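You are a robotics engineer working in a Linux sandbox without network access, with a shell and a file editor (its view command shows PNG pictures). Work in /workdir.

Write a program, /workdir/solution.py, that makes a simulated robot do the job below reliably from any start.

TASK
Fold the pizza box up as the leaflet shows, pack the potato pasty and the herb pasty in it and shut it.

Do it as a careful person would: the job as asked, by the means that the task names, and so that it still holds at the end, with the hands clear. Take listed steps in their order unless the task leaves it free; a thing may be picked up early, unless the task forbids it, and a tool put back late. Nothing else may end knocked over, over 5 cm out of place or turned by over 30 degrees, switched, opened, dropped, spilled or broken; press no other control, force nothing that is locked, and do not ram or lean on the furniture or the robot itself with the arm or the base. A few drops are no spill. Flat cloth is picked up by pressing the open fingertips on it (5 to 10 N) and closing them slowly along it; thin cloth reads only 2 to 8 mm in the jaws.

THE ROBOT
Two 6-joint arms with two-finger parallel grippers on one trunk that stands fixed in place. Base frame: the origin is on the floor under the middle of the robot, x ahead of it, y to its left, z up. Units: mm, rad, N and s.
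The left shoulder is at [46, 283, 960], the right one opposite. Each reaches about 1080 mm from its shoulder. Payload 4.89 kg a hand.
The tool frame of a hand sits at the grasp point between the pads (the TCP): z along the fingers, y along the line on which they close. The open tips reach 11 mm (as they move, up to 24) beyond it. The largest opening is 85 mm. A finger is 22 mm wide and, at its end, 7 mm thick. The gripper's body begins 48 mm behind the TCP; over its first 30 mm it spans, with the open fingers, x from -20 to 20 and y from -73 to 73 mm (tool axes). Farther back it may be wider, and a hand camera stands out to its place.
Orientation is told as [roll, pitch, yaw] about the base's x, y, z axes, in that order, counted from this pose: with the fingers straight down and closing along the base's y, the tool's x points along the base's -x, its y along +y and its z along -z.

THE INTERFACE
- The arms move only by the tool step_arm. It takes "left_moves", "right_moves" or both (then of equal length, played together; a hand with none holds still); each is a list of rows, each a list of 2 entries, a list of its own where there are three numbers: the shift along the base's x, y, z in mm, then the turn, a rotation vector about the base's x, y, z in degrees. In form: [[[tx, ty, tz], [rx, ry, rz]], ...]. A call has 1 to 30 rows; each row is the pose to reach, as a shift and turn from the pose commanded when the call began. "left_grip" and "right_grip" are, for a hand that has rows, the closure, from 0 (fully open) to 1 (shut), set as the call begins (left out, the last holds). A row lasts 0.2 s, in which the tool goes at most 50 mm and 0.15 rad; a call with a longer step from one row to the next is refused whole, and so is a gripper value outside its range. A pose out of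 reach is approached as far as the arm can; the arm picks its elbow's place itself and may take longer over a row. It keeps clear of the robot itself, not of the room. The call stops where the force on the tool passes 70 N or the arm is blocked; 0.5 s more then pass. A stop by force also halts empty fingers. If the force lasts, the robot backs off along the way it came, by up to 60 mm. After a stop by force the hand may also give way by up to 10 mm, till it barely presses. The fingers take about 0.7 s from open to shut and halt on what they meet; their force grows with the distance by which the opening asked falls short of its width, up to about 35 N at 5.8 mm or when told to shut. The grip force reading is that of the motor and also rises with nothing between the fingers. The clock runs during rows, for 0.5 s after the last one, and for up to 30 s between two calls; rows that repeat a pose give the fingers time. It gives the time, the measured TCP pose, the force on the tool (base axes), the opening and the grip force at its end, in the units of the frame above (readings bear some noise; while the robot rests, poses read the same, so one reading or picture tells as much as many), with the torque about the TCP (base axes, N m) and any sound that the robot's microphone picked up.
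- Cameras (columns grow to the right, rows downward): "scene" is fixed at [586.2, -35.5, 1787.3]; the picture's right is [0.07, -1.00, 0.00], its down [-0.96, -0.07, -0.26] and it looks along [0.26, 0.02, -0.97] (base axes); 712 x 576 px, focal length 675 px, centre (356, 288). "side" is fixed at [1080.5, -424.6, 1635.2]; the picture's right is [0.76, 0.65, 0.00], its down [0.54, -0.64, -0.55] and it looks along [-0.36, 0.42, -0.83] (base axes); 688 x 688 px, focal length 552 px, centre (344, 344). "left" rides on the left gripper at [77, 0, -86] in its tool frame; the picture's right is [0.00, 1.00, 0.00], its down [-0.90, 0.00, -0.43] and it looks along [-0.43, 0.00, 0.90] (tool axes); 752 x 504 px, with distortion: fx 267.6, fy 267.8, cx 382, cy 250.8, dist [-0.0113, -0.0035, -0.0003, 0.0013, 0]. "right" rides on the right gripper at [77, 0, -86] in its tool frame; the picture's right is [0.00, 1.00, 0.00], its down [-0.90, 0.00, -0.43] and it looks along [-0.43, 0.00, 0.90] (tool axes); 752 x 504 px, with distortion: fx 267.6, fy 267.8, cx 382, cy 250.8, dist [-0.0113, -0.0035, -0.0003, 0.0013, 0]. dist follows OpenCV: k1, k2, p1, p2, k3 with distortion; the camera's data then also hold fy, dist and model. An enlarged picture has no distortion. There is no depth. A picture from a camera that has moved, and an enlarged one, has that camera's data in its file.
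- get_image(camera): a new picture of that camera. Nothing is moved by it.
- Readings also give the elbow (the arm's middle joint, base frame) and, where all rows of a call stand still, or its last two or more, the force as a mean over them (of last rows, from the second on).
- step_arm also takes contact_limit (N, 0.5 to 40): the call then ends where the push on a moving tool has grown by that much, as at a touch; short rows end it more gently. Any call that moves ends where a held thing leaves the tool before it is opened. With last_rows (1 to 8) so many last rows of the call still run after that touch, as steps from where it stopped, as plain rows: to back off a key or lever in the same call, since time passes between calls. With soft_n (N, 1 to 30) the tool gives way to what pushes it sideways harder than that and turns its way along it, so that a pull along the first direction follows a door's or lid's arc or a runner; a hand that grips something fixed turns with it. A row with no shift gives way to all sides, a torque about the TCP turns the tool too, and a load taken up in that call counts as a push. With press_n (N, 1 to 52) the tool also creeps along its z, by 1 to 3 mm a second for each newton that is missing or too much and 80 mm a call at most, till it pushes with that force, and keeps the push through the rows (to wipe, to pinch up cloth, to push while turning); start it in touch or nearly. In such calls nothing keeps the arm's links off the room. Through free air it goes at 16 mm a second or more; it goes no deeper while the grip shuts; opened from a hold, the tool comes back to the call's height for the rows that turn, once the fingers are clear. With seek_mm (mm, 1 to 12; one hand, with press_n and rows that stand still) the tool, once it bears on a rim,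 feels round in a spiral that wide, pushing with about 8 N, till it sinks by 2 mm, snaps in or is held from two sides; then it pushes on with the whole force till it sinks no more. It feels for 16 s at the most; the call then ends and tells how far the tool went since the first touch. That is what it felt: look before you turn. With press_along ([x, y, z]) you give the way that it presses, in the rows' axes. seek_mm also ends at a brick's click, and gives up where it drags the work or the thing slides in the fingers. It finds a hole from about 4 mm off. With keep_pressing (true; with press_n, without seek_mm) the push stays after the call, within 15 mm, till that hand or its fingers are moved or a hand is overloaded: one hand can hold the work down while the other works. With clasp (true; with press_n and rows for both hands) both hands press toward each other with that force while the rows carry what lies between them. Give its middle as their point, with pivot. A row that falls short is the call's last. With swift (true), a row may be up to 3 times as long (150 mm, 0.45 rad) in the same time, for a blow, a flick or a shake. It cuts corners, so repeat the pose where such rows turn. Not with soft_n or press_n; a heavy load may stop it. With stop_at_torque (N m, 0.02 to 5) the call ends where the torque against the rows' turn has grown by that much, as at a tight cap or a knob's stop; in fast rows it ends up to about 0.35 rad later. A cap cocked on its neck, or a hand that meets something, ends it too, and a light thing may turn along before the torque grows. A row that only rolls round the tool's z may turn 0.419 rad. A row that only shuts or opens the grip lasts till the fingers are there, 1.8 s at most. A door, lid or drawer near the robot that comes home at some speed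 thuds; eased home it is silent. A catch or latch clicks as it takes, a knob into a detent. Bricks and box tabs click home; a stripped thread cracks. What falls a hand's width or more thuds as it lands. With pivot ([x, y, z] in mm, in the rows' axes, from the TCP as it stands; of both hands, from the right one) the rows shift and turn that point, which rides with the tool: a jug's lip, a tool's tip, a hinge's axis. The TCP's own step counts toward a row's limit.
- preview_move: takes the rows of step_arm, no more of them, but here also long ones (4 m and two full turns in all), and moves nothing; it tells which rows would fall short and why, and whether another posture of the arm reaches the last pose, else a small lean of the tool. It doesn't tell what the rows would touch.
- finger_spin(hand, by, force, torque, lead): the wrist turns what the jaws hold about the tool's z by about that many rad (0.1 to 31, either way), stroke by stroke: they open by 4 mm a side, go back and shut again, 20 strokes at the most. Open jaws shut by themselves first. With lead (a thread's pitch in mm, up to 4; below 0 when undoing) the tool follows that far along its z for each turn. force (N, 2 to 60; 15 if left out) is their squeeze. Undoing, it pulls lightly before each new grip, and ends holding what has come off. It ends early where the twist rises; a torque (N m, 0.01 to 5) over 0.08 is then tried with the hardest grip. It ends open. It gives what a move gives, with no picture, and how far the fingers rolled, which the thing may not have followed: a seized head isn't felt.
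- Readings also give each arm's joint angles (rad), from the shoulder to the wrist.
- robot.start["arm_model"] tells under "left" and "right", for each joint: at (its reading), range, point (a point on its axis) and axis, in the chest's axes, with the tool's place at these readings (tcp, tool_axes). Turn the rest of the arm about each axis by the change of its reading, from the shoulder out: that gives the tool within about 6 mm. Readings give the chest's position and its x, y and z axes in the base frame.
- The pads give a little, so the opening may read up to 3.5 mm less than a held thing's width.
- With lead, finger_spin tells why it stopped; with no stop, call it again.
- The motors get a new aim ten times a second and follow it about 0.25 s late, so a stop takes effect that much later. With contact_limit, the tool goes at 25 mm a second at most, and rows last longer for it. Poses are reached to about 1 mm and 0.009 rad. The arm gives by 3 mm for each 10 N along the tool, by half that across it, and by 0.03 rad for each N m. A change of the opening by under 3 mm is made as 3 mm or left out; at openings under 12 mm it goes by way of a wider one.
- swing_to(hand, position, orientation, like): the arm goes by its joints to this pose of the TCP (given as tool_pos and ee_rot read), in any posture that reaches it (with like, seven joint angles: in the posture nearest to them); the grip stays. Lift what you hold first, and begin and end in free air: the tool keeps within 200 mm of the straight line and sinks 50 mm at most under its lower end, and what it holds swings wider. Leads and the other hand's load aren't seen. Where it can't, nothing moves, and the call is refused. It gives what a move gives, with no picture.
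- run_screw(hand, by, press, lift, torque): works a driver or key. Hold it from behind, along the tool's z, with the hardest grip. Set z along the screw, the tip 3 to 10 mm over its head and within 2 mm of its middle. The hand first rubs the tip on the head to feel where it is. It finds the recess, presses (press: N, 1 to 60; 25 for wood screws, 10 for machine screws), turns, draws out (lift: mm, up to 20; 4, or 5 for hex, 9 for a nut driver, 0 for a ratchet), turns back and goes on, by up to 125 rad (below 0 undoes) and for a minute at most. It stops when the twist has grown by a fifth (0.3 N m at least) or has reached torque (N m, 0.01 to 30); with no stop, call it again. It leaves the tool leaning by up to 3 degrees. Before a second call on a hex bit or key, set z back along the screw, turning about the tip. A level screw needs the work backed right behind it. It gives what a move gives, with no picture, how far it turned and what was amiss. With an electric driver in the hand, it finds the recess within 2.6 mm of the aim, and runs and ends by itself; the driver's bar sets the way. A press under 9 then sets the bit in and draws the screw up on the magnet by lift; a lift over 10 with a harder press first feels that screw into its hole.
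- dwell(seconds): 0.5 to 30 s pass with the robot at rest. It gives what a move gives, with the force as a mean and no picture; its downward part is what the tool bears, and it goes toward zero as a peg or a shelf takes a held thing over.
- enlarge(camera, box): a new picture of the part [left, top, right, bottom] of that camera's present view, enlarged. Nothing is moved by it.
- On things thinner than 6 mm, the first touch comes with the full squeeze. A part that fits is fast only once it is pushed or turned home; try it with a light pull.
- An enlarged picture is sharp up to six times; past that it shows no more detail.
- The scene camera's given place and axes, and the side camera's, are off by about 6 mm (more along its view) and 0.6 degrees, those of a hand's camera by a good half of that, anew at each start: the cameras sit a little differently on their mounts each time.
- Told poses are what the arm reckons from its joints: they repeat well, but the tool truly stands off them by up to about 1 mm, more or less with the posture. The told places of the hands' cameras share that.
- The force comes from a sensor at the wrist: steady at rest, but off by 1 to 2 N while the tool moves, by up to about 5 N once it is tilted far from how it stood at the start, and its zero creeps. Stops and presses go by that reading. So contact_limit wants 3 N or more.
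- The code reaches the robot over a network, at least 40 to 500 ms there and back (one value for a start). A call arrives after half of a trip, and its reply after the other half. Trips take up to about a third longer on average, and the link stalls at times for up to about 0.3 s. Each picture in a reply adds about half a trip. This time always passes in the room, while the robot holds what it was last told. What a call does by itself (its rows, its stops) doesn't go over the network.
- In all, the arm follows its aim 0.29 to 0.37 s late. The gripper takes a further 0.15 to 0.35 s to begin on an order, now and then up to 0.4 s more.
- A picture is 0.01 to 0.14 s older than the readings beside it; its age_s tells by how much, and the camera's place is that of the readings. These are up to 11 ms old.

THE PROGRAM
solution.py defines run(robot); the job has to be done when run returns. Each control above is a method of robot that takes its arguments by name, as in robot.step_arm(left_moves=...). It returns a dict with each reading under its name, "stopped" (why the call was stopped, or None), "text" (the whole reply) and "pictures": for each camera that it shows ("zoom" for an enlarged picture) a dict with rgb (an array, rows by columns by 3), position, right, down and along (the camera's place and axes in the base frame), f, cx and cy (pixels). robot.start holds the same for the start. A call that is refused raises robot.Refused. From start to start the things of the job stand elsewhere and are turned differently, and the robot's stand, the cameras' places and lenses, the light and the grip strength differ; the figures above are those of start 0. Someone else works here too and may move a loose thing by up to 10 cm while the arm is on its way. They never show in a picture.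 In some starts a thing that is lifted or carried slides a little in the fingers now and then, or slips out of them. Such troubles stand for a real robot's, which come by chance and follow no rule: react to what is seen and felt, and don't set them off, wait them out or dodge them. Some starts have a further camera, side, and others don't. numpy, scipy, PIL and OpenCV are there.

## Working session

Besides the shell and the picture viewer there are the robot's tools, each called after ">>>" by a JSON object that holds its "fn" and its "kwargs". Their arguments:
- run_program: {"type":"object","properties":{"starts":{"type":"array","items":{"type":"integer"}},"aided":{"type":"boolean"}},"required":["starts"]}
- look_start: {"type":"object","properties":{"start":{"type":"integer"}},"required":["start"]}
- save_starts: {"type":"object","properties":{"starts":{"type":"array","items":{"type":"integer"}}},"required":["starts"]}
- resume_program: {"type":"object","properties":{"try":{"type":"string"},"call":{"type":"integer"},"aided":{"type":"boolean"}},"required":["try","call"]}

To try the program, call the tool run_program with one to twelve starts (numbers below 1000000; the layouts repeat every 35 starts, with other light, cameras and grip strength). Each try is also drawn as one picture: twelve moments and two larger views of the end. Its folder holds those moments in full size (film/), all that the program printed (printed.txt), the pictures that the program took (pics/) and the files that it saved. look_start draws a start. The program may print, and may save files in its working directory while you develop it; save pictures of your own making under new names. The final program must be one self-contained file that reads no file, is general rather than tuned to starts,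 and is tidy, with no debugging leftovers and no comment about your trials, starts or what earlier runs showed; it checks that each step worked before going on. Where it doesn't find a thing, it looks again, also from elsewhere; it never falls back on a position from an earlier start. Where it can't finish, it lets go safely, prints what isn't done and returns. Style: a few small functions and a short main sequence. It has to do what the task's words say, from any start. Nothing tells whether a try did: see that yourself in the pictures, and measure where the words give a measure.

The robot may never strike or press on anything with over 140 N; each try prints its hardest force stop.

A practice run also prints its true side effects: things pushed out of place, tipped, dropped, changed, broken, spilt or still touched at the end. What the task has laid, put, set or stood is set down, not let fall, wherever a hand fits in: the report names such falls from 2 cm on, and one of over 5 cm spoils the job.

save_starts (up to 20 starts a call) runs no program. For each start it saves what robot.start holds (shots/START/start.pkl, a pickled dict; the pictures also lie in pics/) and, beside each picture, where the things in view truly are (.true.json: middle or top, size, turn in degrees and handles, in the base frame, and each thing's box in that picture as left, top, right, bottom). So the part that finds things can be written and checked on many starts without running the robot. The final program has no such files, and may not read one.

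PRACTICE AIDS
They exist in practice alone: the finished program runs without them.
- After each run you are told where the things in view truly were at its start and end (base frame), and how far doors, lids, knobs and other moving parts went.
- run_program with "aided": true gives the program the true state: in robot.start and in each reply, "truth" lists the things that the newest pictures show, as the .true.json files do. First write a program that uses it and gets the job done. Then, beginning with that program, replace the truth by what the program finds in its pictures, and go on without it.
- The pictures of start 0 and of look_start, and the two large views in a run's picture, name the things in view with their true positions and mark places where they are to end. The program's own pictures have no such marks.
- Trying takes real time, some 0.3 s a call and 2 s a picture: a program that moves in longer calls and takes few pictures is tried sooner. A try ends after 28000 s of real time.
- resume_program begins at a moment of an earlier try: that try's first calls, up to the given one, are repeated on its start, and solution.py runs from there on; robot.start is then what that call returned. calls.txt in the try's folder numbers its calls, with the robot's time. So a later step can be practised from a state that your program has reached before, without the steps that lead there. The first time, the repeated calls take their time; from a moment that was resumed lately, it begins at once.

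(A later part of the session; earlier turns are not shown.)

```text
truly, at the start (base frame, mm): pizza box middle [796.0, 174.0, 741.0], turned 13.0 degrees; potato pasty middle [979.0, -122.0, 763.0], turned 129.0 degrees; pizza box inside top [796.0, 176.0, 743.0], turned 13.0 degrees; herb pasty middle [896.0, -178.0, 763.0], turned 120.0 degrees; pizza box left back ear middle [668.0, 258.0, 741.0], turned to 0.0 degrees (shut 90.0, open 0.0); pizza box left lid wing middle [653.0, 367.0, 741.0], turned to 0.0 degrees (shut 90.0, open 0.0); pizza box back wall middle [771.0, 282.0, 741.0], turned to -0.0 degrees (shut 90.0, open 0.0); pizza box lid middle [747.0, 386.0, 741.0], turned to 0.0 degrees (shut 90.0, open 0.0); pizza box left side middle [693.0, 150.0, 741.0], turned to 0.0 degrees (shut 90.0, open 0.0); pizza box lid flap middle [724.0, 484.0, 741.0], turned to 0.0 degrees (shut 90.0, open 0.0); pizza box right lid wing middle [840.0, 411.0, 741.0], turned to 0.0 degrees (shut 90.0, open 0.0); pizza box right back ear middle [874.0, 306.0, 741.0], turned to 0.0 degrees (shut 90.0, open 0.0); pizza box left front ear middle [719.0, 40.0, 741.0], turned to -0.0 degrees (shut 90.0, open 0.0); pizza box right side middle [900.0, 198.0, 741.0], turned to 0.0 degrees (shut 90.0, open 0.0); pizza box front wall middle [821.0, 66.0, 741.0], turned to -0.0 degrees (shut 90.0, open 0.0); pizza box wall top middle [828.0, 39.0, 741.0], turned to -0.0 degrees (shut 90.0, open 0.0)
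truly, at the end (base frame, mm): pizza box middle [796.0, 174.0, 741.0], turned 13.0 degrees; potato pasty middle [979.0, -122.0, 763.0], turned 129.0 degrees; pizza box inside top [796.0, 176.0, 743.0], turned 13.0 degrees; herb pasty middle [898.0, -177.0, 763.0], turned 120.0 degrees; cooling board middle [937.0, -150.0, 746.0], turned 124.0 degrees; pizza box inner wall middle [834.0, 12.0, 741.0], turned to 0.0 degrees (shut 90.0, open 0.0); pizza box right front ear middle [925.0, 89.0, 741.0], turned to -0.0 degrees (shut 90.0, open 0.0); pizza box wall top middle [828.0, 39.0, 741.0], turned to -0.0 degrees (shut 90.0, open 0.0); pizza box front wall middle [821.0, 66.0, 741.0], turned to -0.0 degrees (shut 90.0, open 0.0); pizza box left lid wing middle [653.0, 367.0, 741.0], turned to 0.0 degrees (shut 90.0, open 0.0); pizza box left front ear middle [719.0, 40.0, 741.0], turned to -0.0 degrees (shut 90.0, open 0.0); pizza box lid flap middle [724.0, 484.0, 741.0], turned to 0.0 degrees (shut 90.0, open 0.0); pizza box right side middle [900.0, 198.0, 741.0], turned to 0.0 degrees (shut 90.0, open 0.0); pizza box lid middle [747.0, 386.0, 741.0], turned to 0.0 degrees (shut 90.0, open 0.0); pizza box left back ear middle [668.0, 258.0, 741.0], turned to 0.0 degrees (shut 90.0, open 0.0); pizza box leaflet middle [1142.0, 254.0, 873.0], turned -92.0 degrees
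truly, parts that move: pizza box left back ear turns from 90 (shut) to 0 (open) degrees: 0 at the start, 0 to 0 on the way, 0 at the end; pizza box left lid wing turns from 90 (shut) to 0 (open) degrees: 0 at the start, 0 to 0 on the way, 0 at the end; pizza box back wall turns from 90 (shut) to 0 (open) degrees: -0 at the start, -0 to -0 on the way, -0 at the end; pizza box lid turns from 90 (shut) to 0 (open) degrees: 0 at the start, 0 to 0 on the way, 0 at the end; pizza box left side turns from 90 (shut) to 0 (open) degrees: 0 at the start, 0 to 0 on the way, 0 at the end; pizza box lid flap turns from 90 (shut) to 0 (open) degrees: 0 at the start, 0 to 0 on the way, 0 at the end; pizza box right lid wing turns from 90 (shut) to 0 (open) degrees: 0 at the start, 0 to 0 on the way, 0 at the end; pizza box right back ear turns from 90 (shut) to 0 (open) degrees: 0 at the start, 0 to 0 on the way, 0 at the end
h p/54.4:0.0 50.5/50.8:1.5 49.8/50.8:2.2 held 50.8:1.8 z-13 tilt0 
h p/54.4:0.1 50.5/51.2:1.8 49.8/50.8:2.5 held 50.8:1.8 z-12 tilt0 
h p/54.4:0.1 50.5/51.2:0.8 49.8/50.8:2.1 held 50.8:2.1 z-13 tilt0 
skip far

start 15: the program ran to its end; ended at 69 s after 70 calls; force stops 0; side effects: none; picture: runs/044_start15/film.png
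truly, at the start (base frame, mm): pizza box middle [828.0, 238.0, 741.0], turned 50.0 degrees; potato pasty middle [817.0, -87.0, 763.0], turned -62.0 degrees; pizza box inside top [827.0, 239.0, 743.0], turned 50.0 degrees; herb pasty middle [909.0, -48.0, 763.0], turned -71.0 degrees; pizza box lid middle [661.0, 376.0, 741.0], turned to -0.0 degrees (shut 90.0, open 0.0); pizza box lid flap middle [583.0, 441.0, 741.0], turned to -0.0 degrees (shut 90.0, open 0.0); pizza box right lid wing middle [720.0, 452.0, 741.0], turned to 0.0 degrees (shut 90.0, open 0.0); pizza box left lid wing middle [597.0, 304.0, 741.0], turned to 0.0 degrees (shut 90.0, open 0.0); pizza box back wall middle [743.0, 309.0, 741.0], turned to -0.0 degrees (shut 90.0, open 0.0); pizza box right back ear middle [811.0, 390.0, 741.0], turned to 0.0 degrees (shut 90.0, open 0.0); pizza box left back ear middle [676.0, 227.0, 741.0], turned to 0.0 degrees (shut 90.0, open 0.0); cooling board middle [863.0, -68.0, 746.0], turned -67.0 degrees; pizza box right side middle [896.0, 320.0, 741.0], turned to -0.0 degrees (shut 90.0, open 0.0); pizza box left side middle [761.0, 156.0, 741.0], turned to 0.0 degrees (shut 90.0, open 0.0); pizza box left front ear middle [847.0, 84.0, 741.0], turned to -0.0 degrees (shut 90.0, open 0.0)
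truly, at the end (base frame, mm): pizza box middle [828.0, 238.0, 741.0], turned 50.0 degrees; potato pasty middle [760.0, 55.0, 751.0], turned 20.0 degrees; pizza box inside top [827.0, 239.0, 743.0], turned 50.0 degrees; herb pasty middle [909.0, -48.0, 763.0], turned -71.0 degrees; cooling board middle [863.0, -68.0, 746.0], turned -67.0 degrees; pizza box left front ear middle [847.0, 84.0, 741.0], turned to -0.0 degrees (shut 90.0, open 0.0); pizza box inner wall middle [957.0, 132.0, 741.0], turned to 0.0 degrees (shut 90.0, open 0.0); pizza box wall top middle [936.0, 149.0, 741.0], turned to -0.0 degrees (shut 90.0, open 0.0); pizza box front wall middle [914.0, 167.0, 741.0], turned to -0.0 degrees (shut 90.0, open 0.0); pizza box lid flap middle [583.0, 441.0, 741.0], turned to -0.0 degrees (shut 90.0, open 0.0); pizza box left side middle [761.0, 156.0, 741.0], turned to 0.0 degrees (shut 90.0, open 0.0); pizza box left lid wing middle [597.0, 304.0, 741.0], turned to 0.0 degrees (shut 90.0, open 0.0); pizza box lid middle [661.0, 376.0, 741.0], turned to -0.0 degrees (shut 90.0, open 0.0); pizza box right front ear middle [983.0, 248.0, 741.0], turned to -0.0 degrees (shut 90.0, open 0.0); pizza box right lid wing middle [720.0, 452.0, 741.0], turned to 0.0 degrees (shut 90.0, open 0.0); pizza box back wall middle [743.0, 309.0, 741.0], turned to -0.0 degrees (shut 90.0, open 0.0)
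truly, parts that move: pizza box lid turns from 90 (shut) to 0 (open) degrees: -0 at the start, -0 to -0 on the way, -0 at the end; pizza box lid flap turns from 90 (shut) to 0 (open) degrees: -0 at the start, -0 to -0 on the way, -0 at the end; pizza box right lid wing turns from 90 (shut) to 0 (open) degrees: 0 at the start, 0 to 0 on the way, 0 at the end; pizza box left lid wing turns from 90 (shut) to 0 (open) degrees: 0 at the start, 0 to 0 on the way, 0 at the end; pizza box back wall turns from 90 (shut) to 0 (open) degrees: -0 at the start, -0 to -0 on the way, -0 at the end; pizza box right back ear turns from 90 (shut) to 0 (open) degrees: 0 at the start, 0 to 0 on the way, 0 at the end; pizza box left back ear turns from 90 (shut) to 0 (open) degrees: 0 at the start, 0 to 0 on the way, 0 at the end; pizza box right side turns from 90 (shut) to 0 (open) degrees: -0 at the start, -0 to -0 on the way, -0 at the end
p p/54.4:0.0 50.5/51.6:2.6 held 51.6:2.6 z-11 tilt0 
p p/54.4:0.2 50.5/51.6:2.4 held 51.6:3.0 z-10 tilt0 
skip far
skip far

start 36: the program ran to its end; ended at 199 s after 122 calls; force stops 0; side effects: none; picture: runs/044_start36/film.png
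truly, at the start (base frame, mm): pizza box middle [779.0, 158.0, 741.0], turned 0.0 degrees; potato pasty middle [814.0, -204.0, 763.0], turned 32.0 degrees; pizza box inside top [779.0, 160.0, 743.0], turned 0.0 degrees; herb pasty middle [769.0, -115.0, 763.0], turned 23.0 degrees; pizza box left side middle [673.0, 158.0, 741.0], turned to 0.0 degrees (shut 90.0, open 0.0); pizza box left back ear middle [673.0, 269.0, 741.0], turned to 0.0 degrees (shut 90.0, open 0.0); pizza box left front ear middle [673.0, 45.0, 741.0], turned to -0.0 degrees (shut 90.0, open 0.0); pizza box left lid wing middle [683.0, 378.0, 741.0], turned to 0.0 degrees (shut 90.0, open 0.0); pizza box back wall middle [779.0, 269.0, 741.0], turned to -0.0 degrees (shut 90.0, open 0.0); pizza box front wall middle [779.0, 47.0, 741.0], turned to -0.0 degrees (shut 90.0, open 0.0); pizza box wall top middle [779.0, 19.0, 741.0], turned to -0.0 degrees (shut 90.0, open 0.0); pizza box lid middle [779.0, 375.0, 741.0], turned to 0.0 degrees (shut 90.0, open 0.0)
truly, at the end (base frame, mm): pizza box middle [779.0, 158.0, 741.0], turned 0.0 degrees; potato pasty middle [818.0, -212.0, 763.0], turned 31.0 degrees; pizza box inside top [779.0, 160.0, 743.0], turned 0.0 degrees; herb pasty middle [774.0, -124.0, 763.0], turned 23.0 degrees; cooling board middle [792.0, -160.0, 746.0], turned 27.0 degrees; pizza box inner wall middle [779.0, -9.0, 741.0], turned to 0.0 degrees (shut 90.0, open 0.0); pizza box wall top middle [779.0, 19.0, 741.0], turned to -0.0 degrees (shut 90.0, open 0.0); pizza box front wall middle [779.0, 47.0, 741.0], turned to -0.0 degrees (shut 90.0, open 0.0); pizza box right front ear middle [885.0, 46.0, 741.0], turned to -0.0 degrees (shut 90.0, open 0.0); pizza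 box left front ear middle [673.0, 45.0, 741.0], turned to -0.0 degrees (shut 90.0, open 0.0); pizza box left lid wing middle [683.0, 378.0, 741.0], turned to 0.0 degrees (shut 90.0, open 0.0); pizza box left back ear middle [673.0, 269.0, 741.0], turned to 0.0 degrees (shut 90.0, open 0.0); pizza box right side middle [885.0, 158.0, 741.0], turned to 0.0 degrees (shut 90.0, open 0.0); pizza box lid flap middle [778.0, 477.0, 741.0], turned to 0.0 degrees (shut 90.0, open 0.0); pizza box lid middle [779.0, 375.0, 741.0], turned to 0.0 degrees (shut 90.0, open 0.0); pizza box left side middle [673.0, 158.0, 741.0], turned to 0.0 degrees (shut 90.0, open 0.0)
truly, parts that move: pizza box left side turns from 90 (shut) to 0 (open) degrees: 0 at the start, 0 to 0 on the way, 0 at the end; pizza box left back ear turns from 90 (shut) to 0 (open) degrees: 0 at the start, 0 to 0 on the way, 0 at the end; pizza box left front ear turns from 90 (shut) to 0 (open) degrees: -0 at the start, -0 to -0 on the way, -0 at the end; pizza box left lid wing turns from 90 (shut) to 0 (open) degrees: 0 at the start, 0 to 0 on the way, 0 at the end; pizza box back wall turns from 90 (shut) to 0 (open) degrees: -0 at the start, -0 to -0 on the way, -0 at the end; pizza box front wall turns from 90 (shut) to 0 (open) degrees: -0 at the start, -0 to -0 on the way, -0 at the end; pizza box wall top turns from 90 (shut) to 0 (open) degrees: -0 at the start, -0 to -0 on the way, -0 at the end; pizza box lid turns from 90 (shut) to 0 (open) degrees: 0 at the start, 0 to 0 on the way, 0 at the end
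h p/54.3:0.0 50.5/50.8:1.6 49.8/50.8:1.9 held 50.8:1.8 z-13 tilt0 
h p/54.3:0.3 50.5/51.2:1.3 49.8/50.8:1.9 held 50.8:1.9 z-13 tilt0 
h p/54.9:0.3 50.5/51.2:1.2 49.8/50.8:1.6 49.1/50.4:2.8 held 50.4:2.3 z-12 tilt0 
p p/54.0:0.0 50.5/52.0:1.2 49.8/52.0:4.2 held 52.0:4.8 z-13 tilt0 
p p/54.3:0.3 50.5/52.0:2.8 held 52.0:3.4 z-13 tilt0 
p p/54.3:0.1 50.5/52.0:3.1 held 52.0:2.7 z-13 tilt0

start 54: the program ran to its end; ended at 182 s after 122 calls; force stops 0; side effects: none; picture: runs/044_start54/film.png
truly, at the start (base frame, mm): pizza box middle [742.0, 262.0, 741.0], turned 1.0 degrees; potato pasty middle [868.0, -164.0, 763.0], turned 52.0 degrees; pizza box inside top [742.0, 264.0, 743.0], turned 1.0 degrees; herb pasty middle [795.0, -96.0, 763.0], turned 43.0 degrees; pizza box left back ear middle [635.0, 371.0, 741.0], turned to 0.0 degrees (shut 90.0, open 0.0); pizza box left lid wing middle [644.0, 481.0, 741.0], turned to 0.0 degrees (shut 90.0, open 0.0); pizza box lid middle [740.0, 479.0, 741.0], turned to 0.0 degrees (shut 90.0, open 0.0); pizza box back wall middle [741.0, 373.0, 741.0], turned to -0.0 degrees (shut 90.0, open 0.0); pizza box left side middle [636.0, 261.0, 741.0], turned to 0.0 degrees (shut 90.0, open 0.0); pizza box lid flap middle [738.0, 581.0, 741.0], turned to 0.0 degrees (shut 90.0, open 0.0); pizza box right lid wing middle [836.0, 484.0, 741.0], turned to 0.0 degrees (shut 90.0, open 0.0); pizza box right back ear middle [847.0, 374.0, 741.0], turned to 0.0 degrees (shut 90.0, open 0.0); pizza box left front ear middle [638.0, 148.0, 741.0], turned to -0.0 degrees (shut 90.0, open 0.0); pizza box right side middle [849.0, 263.0, 741.0], turned to 0.0 degrees (shut 90.0, open 0.0); pizza box front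 wall middle [744.0, 151.0, 741.0], turned to -0.0 degrees (shut 90.0, open 0.0); pizza box wall top middle [744.0, 123.0, 741.0], turned to -0.0 degrees (shut 90.0, open 0.0)
truly, at the end (base frame, mm): pizza box middle [742.0, 262.0, 741.0], turned 1.0 degrees; potato pasty middle [877.0, -171.0, 763.0], turned 51.0 degrees; pizza box inside top [742.0, 264.0, 743.0], turned 1.0 degrees; herb pasty middle [804.0, -106.0, 763.0], turned 42.0 degrees; cooling board middle [832.0, -130.0, 746.0], turned 47.0 degrees; pizza box left lid wing middle [644.0, 481.0, 741.0], turned to 0.0 degrees (shut 90.0, open 0.0); pizza box left back ear middle [635.0, 371.0, 741.0], turned to 0.0 degrees (shut 90.0, open 0.0); pizza box inner wall middle [745.0, 95.0, 741.0], turned to 0.0 degrees (shut 90.0, open 0.0); pizza box wall top middle [744.0, 123.0, 741.0], turned to -0.0 degrees (shut 90.0, open 0.0); pizza box right front ear middle [850.0, 151.0, 741.0], turned to -0.0 degrees (shut 90.0, open 0.0); pizza box left side middle [636.0, 261.0, 741.0], turned to 0.0 degrees (shut 90.0, open 0.0); pizza box lid middle [740.0, 479.0, 741.0], turned to 0.0 degrees (shut 90.0, open 0.0); pizza box front wall middle [744.0, 151.0, 741.0], turned to -0.0 degrees (shut 90.0, open 0.0); pizza box back wall middle [741.0, 373.0, 741.0], turned to -0.0 degrees (shut 90.0, open 0.0); pizza box lid flap middle [738.0, 581.0, 741.0], turned to 0.0 degrees (shut 90.0, open 0.0); pizza box left front ear middle [638.0, 148.0, 741.0], turned to -0.0 degrees (shut 90.0, open 0.0)
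truly, parts that move: pizza box left back ear turns from 90 (shut) to 0 (open) degrees: 0 at the start, 0 to 0 on the way, 0 at the end; pizza box left lid wing turns from 90 (shut) to 0 (open) degrees: 0 at the start, 0 to 0 on the way, 0 at the end; pizza box lid turns from 90 (shut) to 0 (open) degrees: 0 at the start, 0 to 0 on the way, 0 at the end; pizza box back wall turns from 90 (shut) to 0 (open) degrees: -0 at the start, -0 to -0 on the way, -0 at the end; pizza box left side turns from 90 (shut) to 0 (open) degrees: 0 at the start, 0 to 0 on the way, 0 at the end; pizza box lid flap turns from 90 (shut) to 0 (open) degrees: 0 at the start, 0 to 0 on the way, 0 at the end; pizza box right lid wing turns from 90 (shut) to 0 (open) degrees: 0 at the start, 0 to 0 on the way, 0 at the end; pizza box right back ear turns from 90 (shut) to 0 (open) degrees: 0 at the start, 0 to 0 on the way, 0 at the end
  29s EXTRA None stopped in row 3 (right hand): the held thing left the tool; the commanded pose is now the measured one
h p/54.4:0.1 50.5/51.2:1.5 49.8/50.8:1.8 49.1/55.6:2.0 held 50.4:2.4 z-12 tilt0 
h p/54.4:0.4 50.5/51.2:1.4 49.8/50.8:1.9 held 50.8:1.6 z-12 tilt0 
h p/54.4:0.0 50.5/51.2:1.2 49.8/50.8:2.3 held 50.8:1.4 z-12 tilt0 
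p p/53.6:0.1 50.5/51.6:1.4 49.8/51.6:4.8 held 51.6:4.8 z-11 tilt0 
p p/54.4:0.3 50.5/51.6:3.5 held 51.6:3.1 z-12 tilt0 
p p/54.4:0.0 50.5/52.0:2.3 held 52.0:2.8 z-12 tilt0
```

```bash
cd /workdir && ls runs | tail -30 && wc -l dev/*.py
```

```text
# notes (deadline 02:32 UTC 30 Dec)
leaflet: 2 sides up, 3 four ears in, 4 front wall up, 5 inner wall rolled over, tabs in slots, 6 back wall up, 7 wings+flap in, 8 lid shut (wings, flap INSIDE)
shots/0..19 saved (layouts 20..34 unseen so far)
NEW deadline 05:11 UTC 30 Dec
box frame: origin base centre, v toward lid (yaw0: +y), u = +x at yaw0. table z=740, card 3mm. hinges: sides u=+-81.4 (49 tall), ears v=+-83.1 (55 long), back wall v=86.6, lid v=135.7, flap v=298.5 (40), wings u=+-77 (38), front v=-86.7, top -135.7, inner -142.3 (len ~48)
pasties 109x52x22 on board (top z 752), 100 apart. box x 730..850,y -40..262,yaw -29..50. arms UR5e, axis1 at (60,+-420), tool-down reach ~920
039_start18
039_start39
039_start42
039_start50
039_start8
040_start11
040_start13
040_start14
040_start19
040_start35
040_start37
040_start38
040_start47
040_start5
040_start6
041_start38
042_start38
043_start38
044_start12
044_start14
044_start15
044_start16
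044_start36
044_start37
044_start38
044_start4
044_start47
044_start5
044_start54
044_start7
   254 dev/core.py
    60 dev/dbg.py
    18 dev/e1.py
    17 dev/e2.py
    31 dev/e3.py
    21 dev/e4.py
  1128 dev/final_040.py
   225 dev/fold.py
    10 dev/full.py
    25 dev/grip.py
    62 dev/lib0.py
   173 dev/lid.py
    21 dev/lint.py
    29 dev/main.py
    78 dev/mock.py
   212 dev/pack.py
    98 dev/place.py
    16 dev/probe.py
    18 dev/sc.py
   193 dev/see.py
    31 dev/t1.py
    40 dev/t10.py
    22 dev/t11.py
     7 dev/t2.py
    12 dev/t3.py
    17 dev/t4.py
    12 dev/t5.py
    12 dev/t6.py
    21 dev/t7.py
    23 dev/t8.py
    26 dev/t9.py
  2912 total
```

```bash
cd /workdir && cat dev/core.py dev/see.py
```

```text
"""Fold the pizza box up from its flat blank, pack the two pasties in it and shut it.

The blank is slid to the table's edge and folded in the leaflet's order, one hand holding it while the other folds.
Lengths are in mm, angles in degrees and forces in N.
"""
import contextlib
import re

import cv2
import numpy as np
from scipy import ndimage
from scipy.spatial.transform import Rotation

# ---- Poses and moves

# The gripper, in the tool frame.
DOWN = np.diag([-1.0, 1.0, -1.0])
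PAD_HALF_WIDTH, PAD_THICK, TIP_SHUT, FULL_OPEN = 11.0, 7.5, 24.2, 85.0
U, V, UP = np.eye(3)


class Trouble(Exception):
    """A step did not work."""


def until_done(step, *arguments, tries=4):
    """Repeat a step until it tells that it worked."""
    if not any(step(*arguments) for _ in range(tries)):
        raise Trouble(f"'{step.__name__.replace('_', ' ')}' failed {tries} times")


def cos_sin(degrees):
    return np.cos(np.radians(degrees)), np.sin(np.radians(degrees))


def turn(x=0.0, y=0.0, z=0.0):
    """Rotation matrix of a rotation vector in degrees."""
    return Rotation.from_rotvec([x, y, z], degrees=True).as_matrix()


def turn_between(a, b):
    return Rotation.from_matrix(b @ a.T).as_rotvec(degrees=True)


def attitude(lean_u=0.0, lean_v=0.0, spin=0.0):
    """Fingers down, spun about the vertical, then the wrist leant toward +u and +v."""
    return turn(-lean_v, lean_u) @ turn(z=spin) @ DOWN


def tip_depth(opening):
    """How far the fingertips reach beyond the TCP; the fingers swing on parallel links."""
    return TIP_SHUT - 57.0 + np.sqrt(57.2 ** 2 - (opening / 2 - 5.5) ** 2)


def tip_at(point, rot, toward=(0, 0, 0), opening=0.0):
    """TCP pose that puts the tips' middle, or their outermost edge `toward` a side, at point."""
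    side = np.sign(np.round(rot.T @ np.asarray(toward, float), 2))
    offset = [side[0] * PAD_HALF_WIDTH, side[1] * (opening / 2 + PAD_THICK), tip_depth(opening)]
    return np.asarray(point, float) - rot @ offset, rot


def shifted(pose, by):
    return pose[0] + by, pose[1]


def blend(a, b, share):
    return a[0] + share * (b[0] - a[0]), turn(*share * turn_between(a[1], b[1])) @ a[1]


class Frame:
    """A level frame on the table: origin in the base frame, yaw in degrees."""

    def __init__(self, origin=(0, 0, 0), yaw=0.0):
        self.origin, self.yaw, self.axes = np.array(origin, float), yaw, turn(z=yaw)

    def point(self, local):
        return self.origin + np.asarray(local, float) @ self.axes.T

    def local(self, point):
        return (np.asarray(point, float) - self.origin) @ self.axes

    def to_base(self, pose):
        return self.point(pose[0]), self.axes @ pose[1]

    def from_base(self, pose):
        return self.local(pose[0]), self.axes.T @ pose[1]


class Cell:
    """The robot, its latest readings and the frame in which the hands are told their poses."""

    def __init__(self, robot):
        self.robot, self.reading, self.frame = robot, robot.start, Frame()
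        self.left, self.right = Hand(self, "left"), Hand(self, "right")
        self.edge, self.clicks = None, 0

    def wait(self, seconds):
        self.reading = self.robot.dwell(seconds=seconds)

    def picture(self, camera):
        return balanced(self.robot.get_image(camera=camera)["pictures"][camera])

    def move(self, paths, step=48.0, degrees=8.4, opening=None, carrying=False, **options):
        """Take each hand through its poses, all in step; returns why they were stopped, or None."""
        rows = {hand: [hand.target] for hand in paths}
        for poses in zip(*paths.values()):
            legs = {hand: (rows[hand][-1], pose) for hand, pose in zip(paths, poses)}
            count = int(np.ceil(max(max(np.linalg.norm(b[0] - a[0]) / step, 1e-3,
                                        np.linalg.norm(turn_between(a[1], b[1])) / degrees)
                                    for a, b in legs.values())))
            for hand, leg in legs.items():
                rows[hand] += [blend(*leg, (k + 1) / count) for k in range(count)]
        for first in range(1, max(map(len, rows.values())), 30):
            stopped = self.step({hand: rows[hand][first:first + 30] for hand in paths}, opening, options)
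            if "left the tool" in stopped and not carrying:
                row = re.search(r"row (\d+)", stopped)
                rest = {hand: rows[hand][first + (int(row[1]) - 1 if row else 0):] for hand in paths}
                return self.move(rest, step, degrees, opening, **options)
            if stopped and ("contact_limit" in options or "left the tool" in stopped):
                return stopped
            if stopped:
                raise Trouble(f"a move was cut short: {stopped}")
            if not {"swift", "press_n"} & set(options) and any(hand.lag() > 25 for hand in paths):
                raise Trouble("a hand could not get to its place")
        return None

    def step(self, rows, opening, options):
        """One call of step_arm."""
        order = dict(options)
        for hand, poses in rows.items():
            order[hand.name + "_moves"] = [hand.row_to(pose) for pose in poses]
            if opening is not None:
                order[hand.name + "_grip"] = float(np.clip(1 - opening / FULL_OPEN, 0, 1))
            hand.aim = self.frame.to_base(poses[-1])
        self.reading = self.robot.step_arm(**order)
        self.clicks += str(self.reading.get("heard")).count("click")
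        if self.reading["stopped"]:
            for hand in rows:
                hand.sync()
        return self.reading["stopped"] or ""

    def travel(self, paths, opening=None):
        """A quick move through free air; the hands have to arrive."""
        self.move(paths, step=70.0, degrees=16.0, opening=opening, swift=True)
        for again in (True, False):
            if any(hand.lag() > 3 for hand in paths):
                self.wait(0.5)
            astray = [hand for hand in paths if hand.lag() > 3]
            for hand in astray:
                dbg('astray', hand, {k: v for k, v in self.reading.items() if k not in self.robot.start}, pic=False)
                hand.sync()
                if not again:
                    raise Trouble(f"the {hand.name} hand could not get to its place")
                hand.move(paths[hand][-1])


class Hand:
    """One arm: its readings and its moves, in the cell's frame."""

    def __init__(self, cell, name):
        self.cell, self.name = cell, name
        self.mount_error = np.zeros(6)
        self.sync()

    def read(self, key):
        return np.array(self.cell.reading[f"{self.name}_{key}"], float)

    def measured(self):
        return self.read("tool_pos"), Rotation.from_euler("xyz", self.read("ee_rot")).as_matrix() @ DOWN

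    def sync(self):
        """Take the measured pose for the commanded one; right only in free air."""
        self.aim = self.measured()

    def lag(self):
        return np.linalg.norm(self.measured()[0] - self.aim[0])

    @property
    def pose(self):
        return self.cell.frame.from_base(self.measured())

    @property
    def target(self):
        return self.cell.frame.from_base(self.aim)

    @property
    def force(self):
        key = "mean force" if f"{self.name}_mean force" in self.cell.reading else "wrist_force"
        return self.read(key) @ self.cell.frame.axes

    def picture(self):
        return remounted(self.cell.picture(self.name), self.mount_error)

    def row_to(self, pose):
        position, rot = self.cell.frame.to_base(pose)
        return [(position - self.aim[0]).tolist(), turn_between(self.aim[1], rot).tolist()]

    def reaches(self, pose):
        return "short" not in self.cell.robot.preview_move(**{self.name + "_moves": [self.row_to(pose)]})["text"]

    def away(self, point):
        """Level vector from the shoulder to a point."""
        start = self.cell.robot.start
        shoulder = np.add(start["chest position"], start["arm_model"][self.name]["point"][0])
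        return (point - self.cell.frame.local(shoulder)) * [1, 1, 0]

    def move(self, *poses, **options):
        return self.cell.move({self: poses}, **options)

    def travel(self, *poses, opening=None):
        self.cell.travel({self: poses}, opening)

    def shift(self, by, **options):
        return self.move(shifted(self.target, by), **options)

    def touches(self, by, limit=3.0, step=2.0):
        """Creep along `by`, no farther than to the first touch; tells whether there was one."""
        start, way = self.aim, self.cell.frame.axes @ by / np.linalg.norm(by)
        stopped = self.shift(by, contact_limit=limit, step=step)
        self.aim = shifted(start, way * ((self.aim[0] - start[0]) @ way))
        return bool(stopped)

    def feel(self, by, what, limit=3.0, step=2.0):
        if not self.touches(by, limit, step):
            raise Trouble(f"the {self.name} hand did not find {what}")

    def hold_and_leave(self, seconds, *way_off, **options):
        """Keep still for a while, then move off; returns the force that the work had put up."""
        self.cell.wait(seconds)
        held = self.force
        dbg('held', self)
        self.move(*way_off, **options)
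        self.cell.wait(1.5)
        return held - self.force

    def press(self, newtons, what):
        """Feel down for something just below the fingers, press on it and keep pressing."""
        self.feel(-16 * UP, what, limit=4, step=3)
        self.move(*[shifted(self.target, [-2, 0, 0])] * 6, press_n=newtons, press_along=[0, 0, -1],
                  keep_pressing=True)

    def pin(self, rot, u, v, newtons=40.0):
        """Hold the box down by its floor."""
        self.travel(tip_at((u, v, 110), rot), opening=0)
        self.move(tip_at((u, v, 11), rot, -UP))
        self.press(newtons, "the box's floor")

    def rise(self, by=110.0):
        """Come straight up from where the hand stands."""
        self.sync()
        self.shift(by * UP, swift=True)
        self.sync()




# ---- Seeing

# The blank, in its own frame: origin under the floor's middle, u across, v toward the lid.
CARD = 3.0
SIDE_U, WALL, EAR_V, END_V = 81.4, 49.2, 83.1, 86.6
WING_U, WING, LID, FLAP = 77.0, 40.0, 162.8, 41.0
HALF_OUTLINE = [(0, -190.8), (28.5, -190.8), (31, -193.8), (61, -193.8), (63.5, -190.8), (75.5, -190.8),
                (79, -143), (85, -144.5), (118, -144.5), (128.7, -124), (128.7, -85), (130.6, -85),
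                (130.6, 85), (128.7, 85), (128.7, 118), (118, 139), (84, 139), (84, 143), (92.7, 148),
                (102, 157.7), (110, 170), (118, 186.5), (118, 276), (78.5, 293), (78.5, 298.5),
                (72, 300), (60, 340), (0, 340)]
OUTLINE = np.array(HALF_OUTLINE + [(-u, v) for u, v in HALF_OUTLINE[-2:0:-1]], float)
PASTY, BOARD = np.array([109.0, 52.0, 22.0]), 12.0
TABLE_HEIGHT = 740.0
TABLE_COLOUR = np.array([95.0, 125.0, 110.0])
MOUNT_DOUBT = np.array([3.5, 3.5, 3.5, 0.4, 0.4, 0.4])
MAP_STEP = 2.0
MAP_X, MAP_Y = np.arange(400, 1300, MAP_STEP), np.arange(-700, 800, MAP_STEP)


def warmth(colours):
    """Above 0 for card, wood and pastry, below 0 for the green table, about 0 for grey things."""
    return (colours[..., 0] - colours[..., 1]) / (colours[..., 0] + colours[..., 1] + 40.0)


def is_table(colours):
    return (warmth(colours) < -0.05) & (colours[..., 1] > 0.96 * colours[..., 2])


def balanced(picture):
    """The picture, smoothed and with its colour cast taken out by way of the table's colour."""
    image = cv2.GaussianBlur(np.asarray(picture["rgb"], np.float32), (0, 0), 0.7)
    table = image[(warmth(image) < -0.06) & (image[..., 1] > 0.93 * image[..., 2])]
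    if len(table) > 2000:
        gains = TABLE_COLOUR / np.median(table, 0)
        image *= gains / gains[1]
    return {**picture, "rgb": image}


def camera_axes(picture):
    return np.array([picture["right"], picture["down"], picture["along"]], float).T


def remounted(picture, error):
    """The picture with its camera shifted (mm) and turned (degrees) along the camera's own axes."""
    axes = camera_axes(picture)
    right, down, along = (axes @ turn(*error[3:])).T
    return {**picture, "position": picture["position"] + axes @ error[:3],
            "right": right, "down": down, "along": along}


def project(picture, points):
    x, y, depth = np.moveaxis((points - np.array(picture["position"])) @ camera_axes(picture), -1, 0)
    x, y = x / np.maximum(depth, 1.0), y / np.maximum(depth, 1.0)
    if picture.get("dist") is not None:
        k1, k2, p1, p2, k3 = picture["dist"]
        r2 = np.minimum(x * x + y * y, 4.0)
        gain = 1 + k1 * r2 + k2 * r2 ** 2 + k3 * r2 ** 3
        x, y = (x * gain + 2 * p1 * x * y + p2 * (r2 + 2 * x * x),
                y * gain + p1 * (r2 + 2 * y * y) + 2 * p2 * x * y)
    return picture["cx"] + picture["f"] * x - 0.5, picture["cy"] + picture.get("fy", picture["f"]) * y - 0.5


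def colours_at(picture, points):
    """The picture's colours at a 2-D array of points in space; black outside the picture."""
    columns, rows = project(picture, points)
    return cv2.remap(picture["rgb"], columns.astype(np.float32), rows.astype(np.float32), cv2.INTER_LINEAR)


def top_view(picture, height):
    return colours_at(picture, np.stack(np.broadcast_arrays(MAP_X[:, None], MAP_Y, height), -1))


def outline_samples(outline, spacing=5.0):
    """Points along an outline that runs anticlockwise, with their outward normals."""
    points, normals = [], []
    for a, b in zip(outline, np.roll(outline, -1, 0)):
        length = np.linalg.norm(b - a)
        for along in np.arange(3.0, length - 2.0, spacing):
            points.append([*(a + (b - a) * along / length), 0.0])
            normals.append([(b - a)[1] / length, (a - b)[0] / length, 0.0])
    return np.array(points), np.array(normals)


def search_blank(picture):
    """Rough pose of the flat blank: card inside its outline and table around it."""
    view = top_view(picture, TABLE_HEIGHT)[::2, ::2]
    table, card = (np.pad(m.astype(np.float32), 100) for m in (is_table(view), warmth(view) > 0.05))
    best = (-np.inf, None)
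    for yaw in range(-180, 180, 4):
        inside = np.zeros((201, 201), np.float32)
        corners = OUTLINE @ turn(z=yaw)[:2, :2].T / (2 * MAP_STEP) + 100
        cv2.fillPoly(inside, [np.round(corners[:, ::-1]).astype(np.int32)], 1)
        rim = cv2.dilate(inside, np.ones((9, 9))) - inside
        score = (cv2.matchTemplate(table, rim / rim.sum() - 3 * inside / inside.sum(), cv2.TM_CCORR)
                 + cv2.matchTemplate(card, 0.5 * inside / inside.sum(), cv2.TM_CCORR))
        row, column = np.unravel_index(score.argmax(), score.shape)
        if score[row, column] > best[0]:
            best = score[row, column], Frame((MAP_X[2 * row], MAP_Y[2 * column], TABLE_HEIGHT), yaw)
    return best[1]


def edge_equations(picture, frame, outline, thickness, reach):
    """How far the card's edges lie off the outline, and how pose and camera errors would explain it."""
    points, normals = outline_samples(outline)
    spots, ways = frame.point(points), normals @ frame.axes.T
    spots[:, 2] += thickness * (np.sum(ways * (picture["position"] - spots), 1) < 0)
    colours = colours_at(picture, spots[:, None] + np.linspace(-reach, reach, 49)[:, None] * ways[:, None])
    red = colours[..., 0] - colours[..., 1]
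    halfway = (red[:, :4].mean(1) + red[:, -4:].mean(1)) / 2
    offsets = ((red > halfway[:, None]).mean(1) * 2 - 1) * reach
    usable = (warmth(colours[:, :4]).min(1) > 0.04) & is_table(colours[:, -4:]).all(1)
    rays, axes = spots - picture["position"], camera_axes(picture)
    across = ways - UP * (np.sum(ways * rays, 1) / rays[:, 2])[:, None]
    terms = np.c_[ways[:, :2], np.radians(np.cross(spots - frame.origin, ways)[:, 2]),
                  -across @ axes, -np.radians(np.cross(rays, across) @ axes)]
    return np.c_[terms, offsets][usable]


def fit_outline(pictures, frame, outline=OUTLINE, thickness=CARD, doubt=MOUNT_DOUBT):
    """Refine a pose and the camera's mount on the card's edges; also returns the length that agrees."""
    error = np.zeros(6)
    for reach in (18.0, 10.0, 6.0, 5.0):
        rows = np.vstack([edge_equations(remounted(picture, error), frame, outline, thickness, reach)
                          for picture in pictures])
        step, weights = np.zeros(9), np.ones(len(rows))
        prior = np.diag(np.r_[0.02, 0.02, 0.05, 1.5 / doubt])
        for _ in range(8):
            system = np.vstack([rows * weights[:, None], np.c_[prior, -prior @ np.r_[0, 0, 0, error]]])
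            step = np.linalg.lstsq(system[:, :9], system[:, 9], rcond=None)[0]
            misses = rows[:, :9] @ step - rows[:, 9]
            weights = 1 / np.hypot(1, misses * 6 / reach)
        frame, error = Frame(frame.origin + [*step[:2], 0], frame.yaw + step[2]), error + step[3:]
    return frame, error, 5.0 * np.sum(np.abs(misses) < 2.0) / len(pictures)


def table_edge(picture):
    """x of the table's near edge, or None."""
    view = top_view(picture, TABLE_HEIGHT)
    table = ndimage.binary_opening(is_table(view), iterations=3)
    first = table.argmax(0)
    starts = MAP_X[first[(first > 4) & (view[first - 4, np.arange(len(first))].sum(1) > 0)]]
    agreed = starts[np.sum(np.abs(starts[:, None] - starts) <= MAP_STEP, 1) > 40]
    return np.mean(agreed[agreed < agreed.min() + 12]) - MAP_STEP / 2 if len(agreed) else None


def yellowness(colours):
    """High for pastry, lower for wood and card; everything else counts as card."""
    return np.maximum(np.log((colours[..., 1] + 25) / (colours[..., 2] + 25)) * (warmth(colours) > 0.04), 0.36)


def level_grid(half, step):
    return np.stack(np.broadcast_arrays(*np.ix_(*[np.arange(-n, n + 1, step) for n in half]), 0.0), -1)


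def measure_pasty(picture, rough):
    """Middle and turn of the yellow patch at a place, if it has a pasty's size; else None."""
    grid = level_grid((84, 54), 1.0)
    yellow = ndimage.gaussian_filter(yellowness(colours_at(picture, rough.point(grid))), 1.5)
    radius = np.linalg.norm(grid / (PASTY / 2), axis=-1)
    inside = np.median(yellow[radius < 0.8])
    for around in np.quantile(yellow[np.abs(radius - 1.45) < 0.15], [0.6, 0.8, 0.95]):
        patches = ndimage.binary_fill_holes(yellow > around + min(0.5 * (inside - around), 0.07))
        patches = ndimage.label(ndimage.binary_opening(patches, np.ones((3, 3)), iterations=7))[0]
        if inside > max(0.485, around + 0.05) and patches[84, 54]:
            points = grid[patches == patches[84, 54]]
            spread, axes = np.linalg.eigh(np.cov(points[:, :2].T))
            width, length = 4 * np.sqrt(spread)
            if 100 < length < 130 and 44 < width < 72:
                return Frame(rough.point(points.mean(0)), rough.yaw + np.degrees(np.arctan(axes[1, 1] / axes[0, 1])))
    return None


def find_pasties(picture, height):
    """The pasties in a picture: ovals of a deeper yellow than all around them."""
    yellow = np.minimum(yellowness(top_view(picture, height)), 0.6).astype(np.float32)
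    yaws, scores = np.arange(-90, 90, 10), []
    for yaw in yaws:
        local = level_grid((70, 70), MAP_STEP) @ turn(z=yaw)
        inside, outer = (np.linalg.norm(local / (PASTY / 2 + more), axis=-1) < 1 for more in (0, 12))
        rim = outer & ~inside
        scores.append(cv2.filter2D(yellow, -1, inside / inside.sum() - rim / rim.sum()))
    best, found = np.max(scores, 0), []
    for row, column in np.argwhere((best == ndimage.maximum_filter(best, 21)) & (best > 0.04)):
        yaw = yaws[np.argmax([score[row, column] for score in scores])]
        pasty = measure_pasty(picture, Frame((MAP_X[row], MAP_Y[column], height), yaw))
        if pasty and all(np.linalg.norm(other.local(pasty.origin)) > 30 for other in found):
            found.append(pasty)
    return found
```

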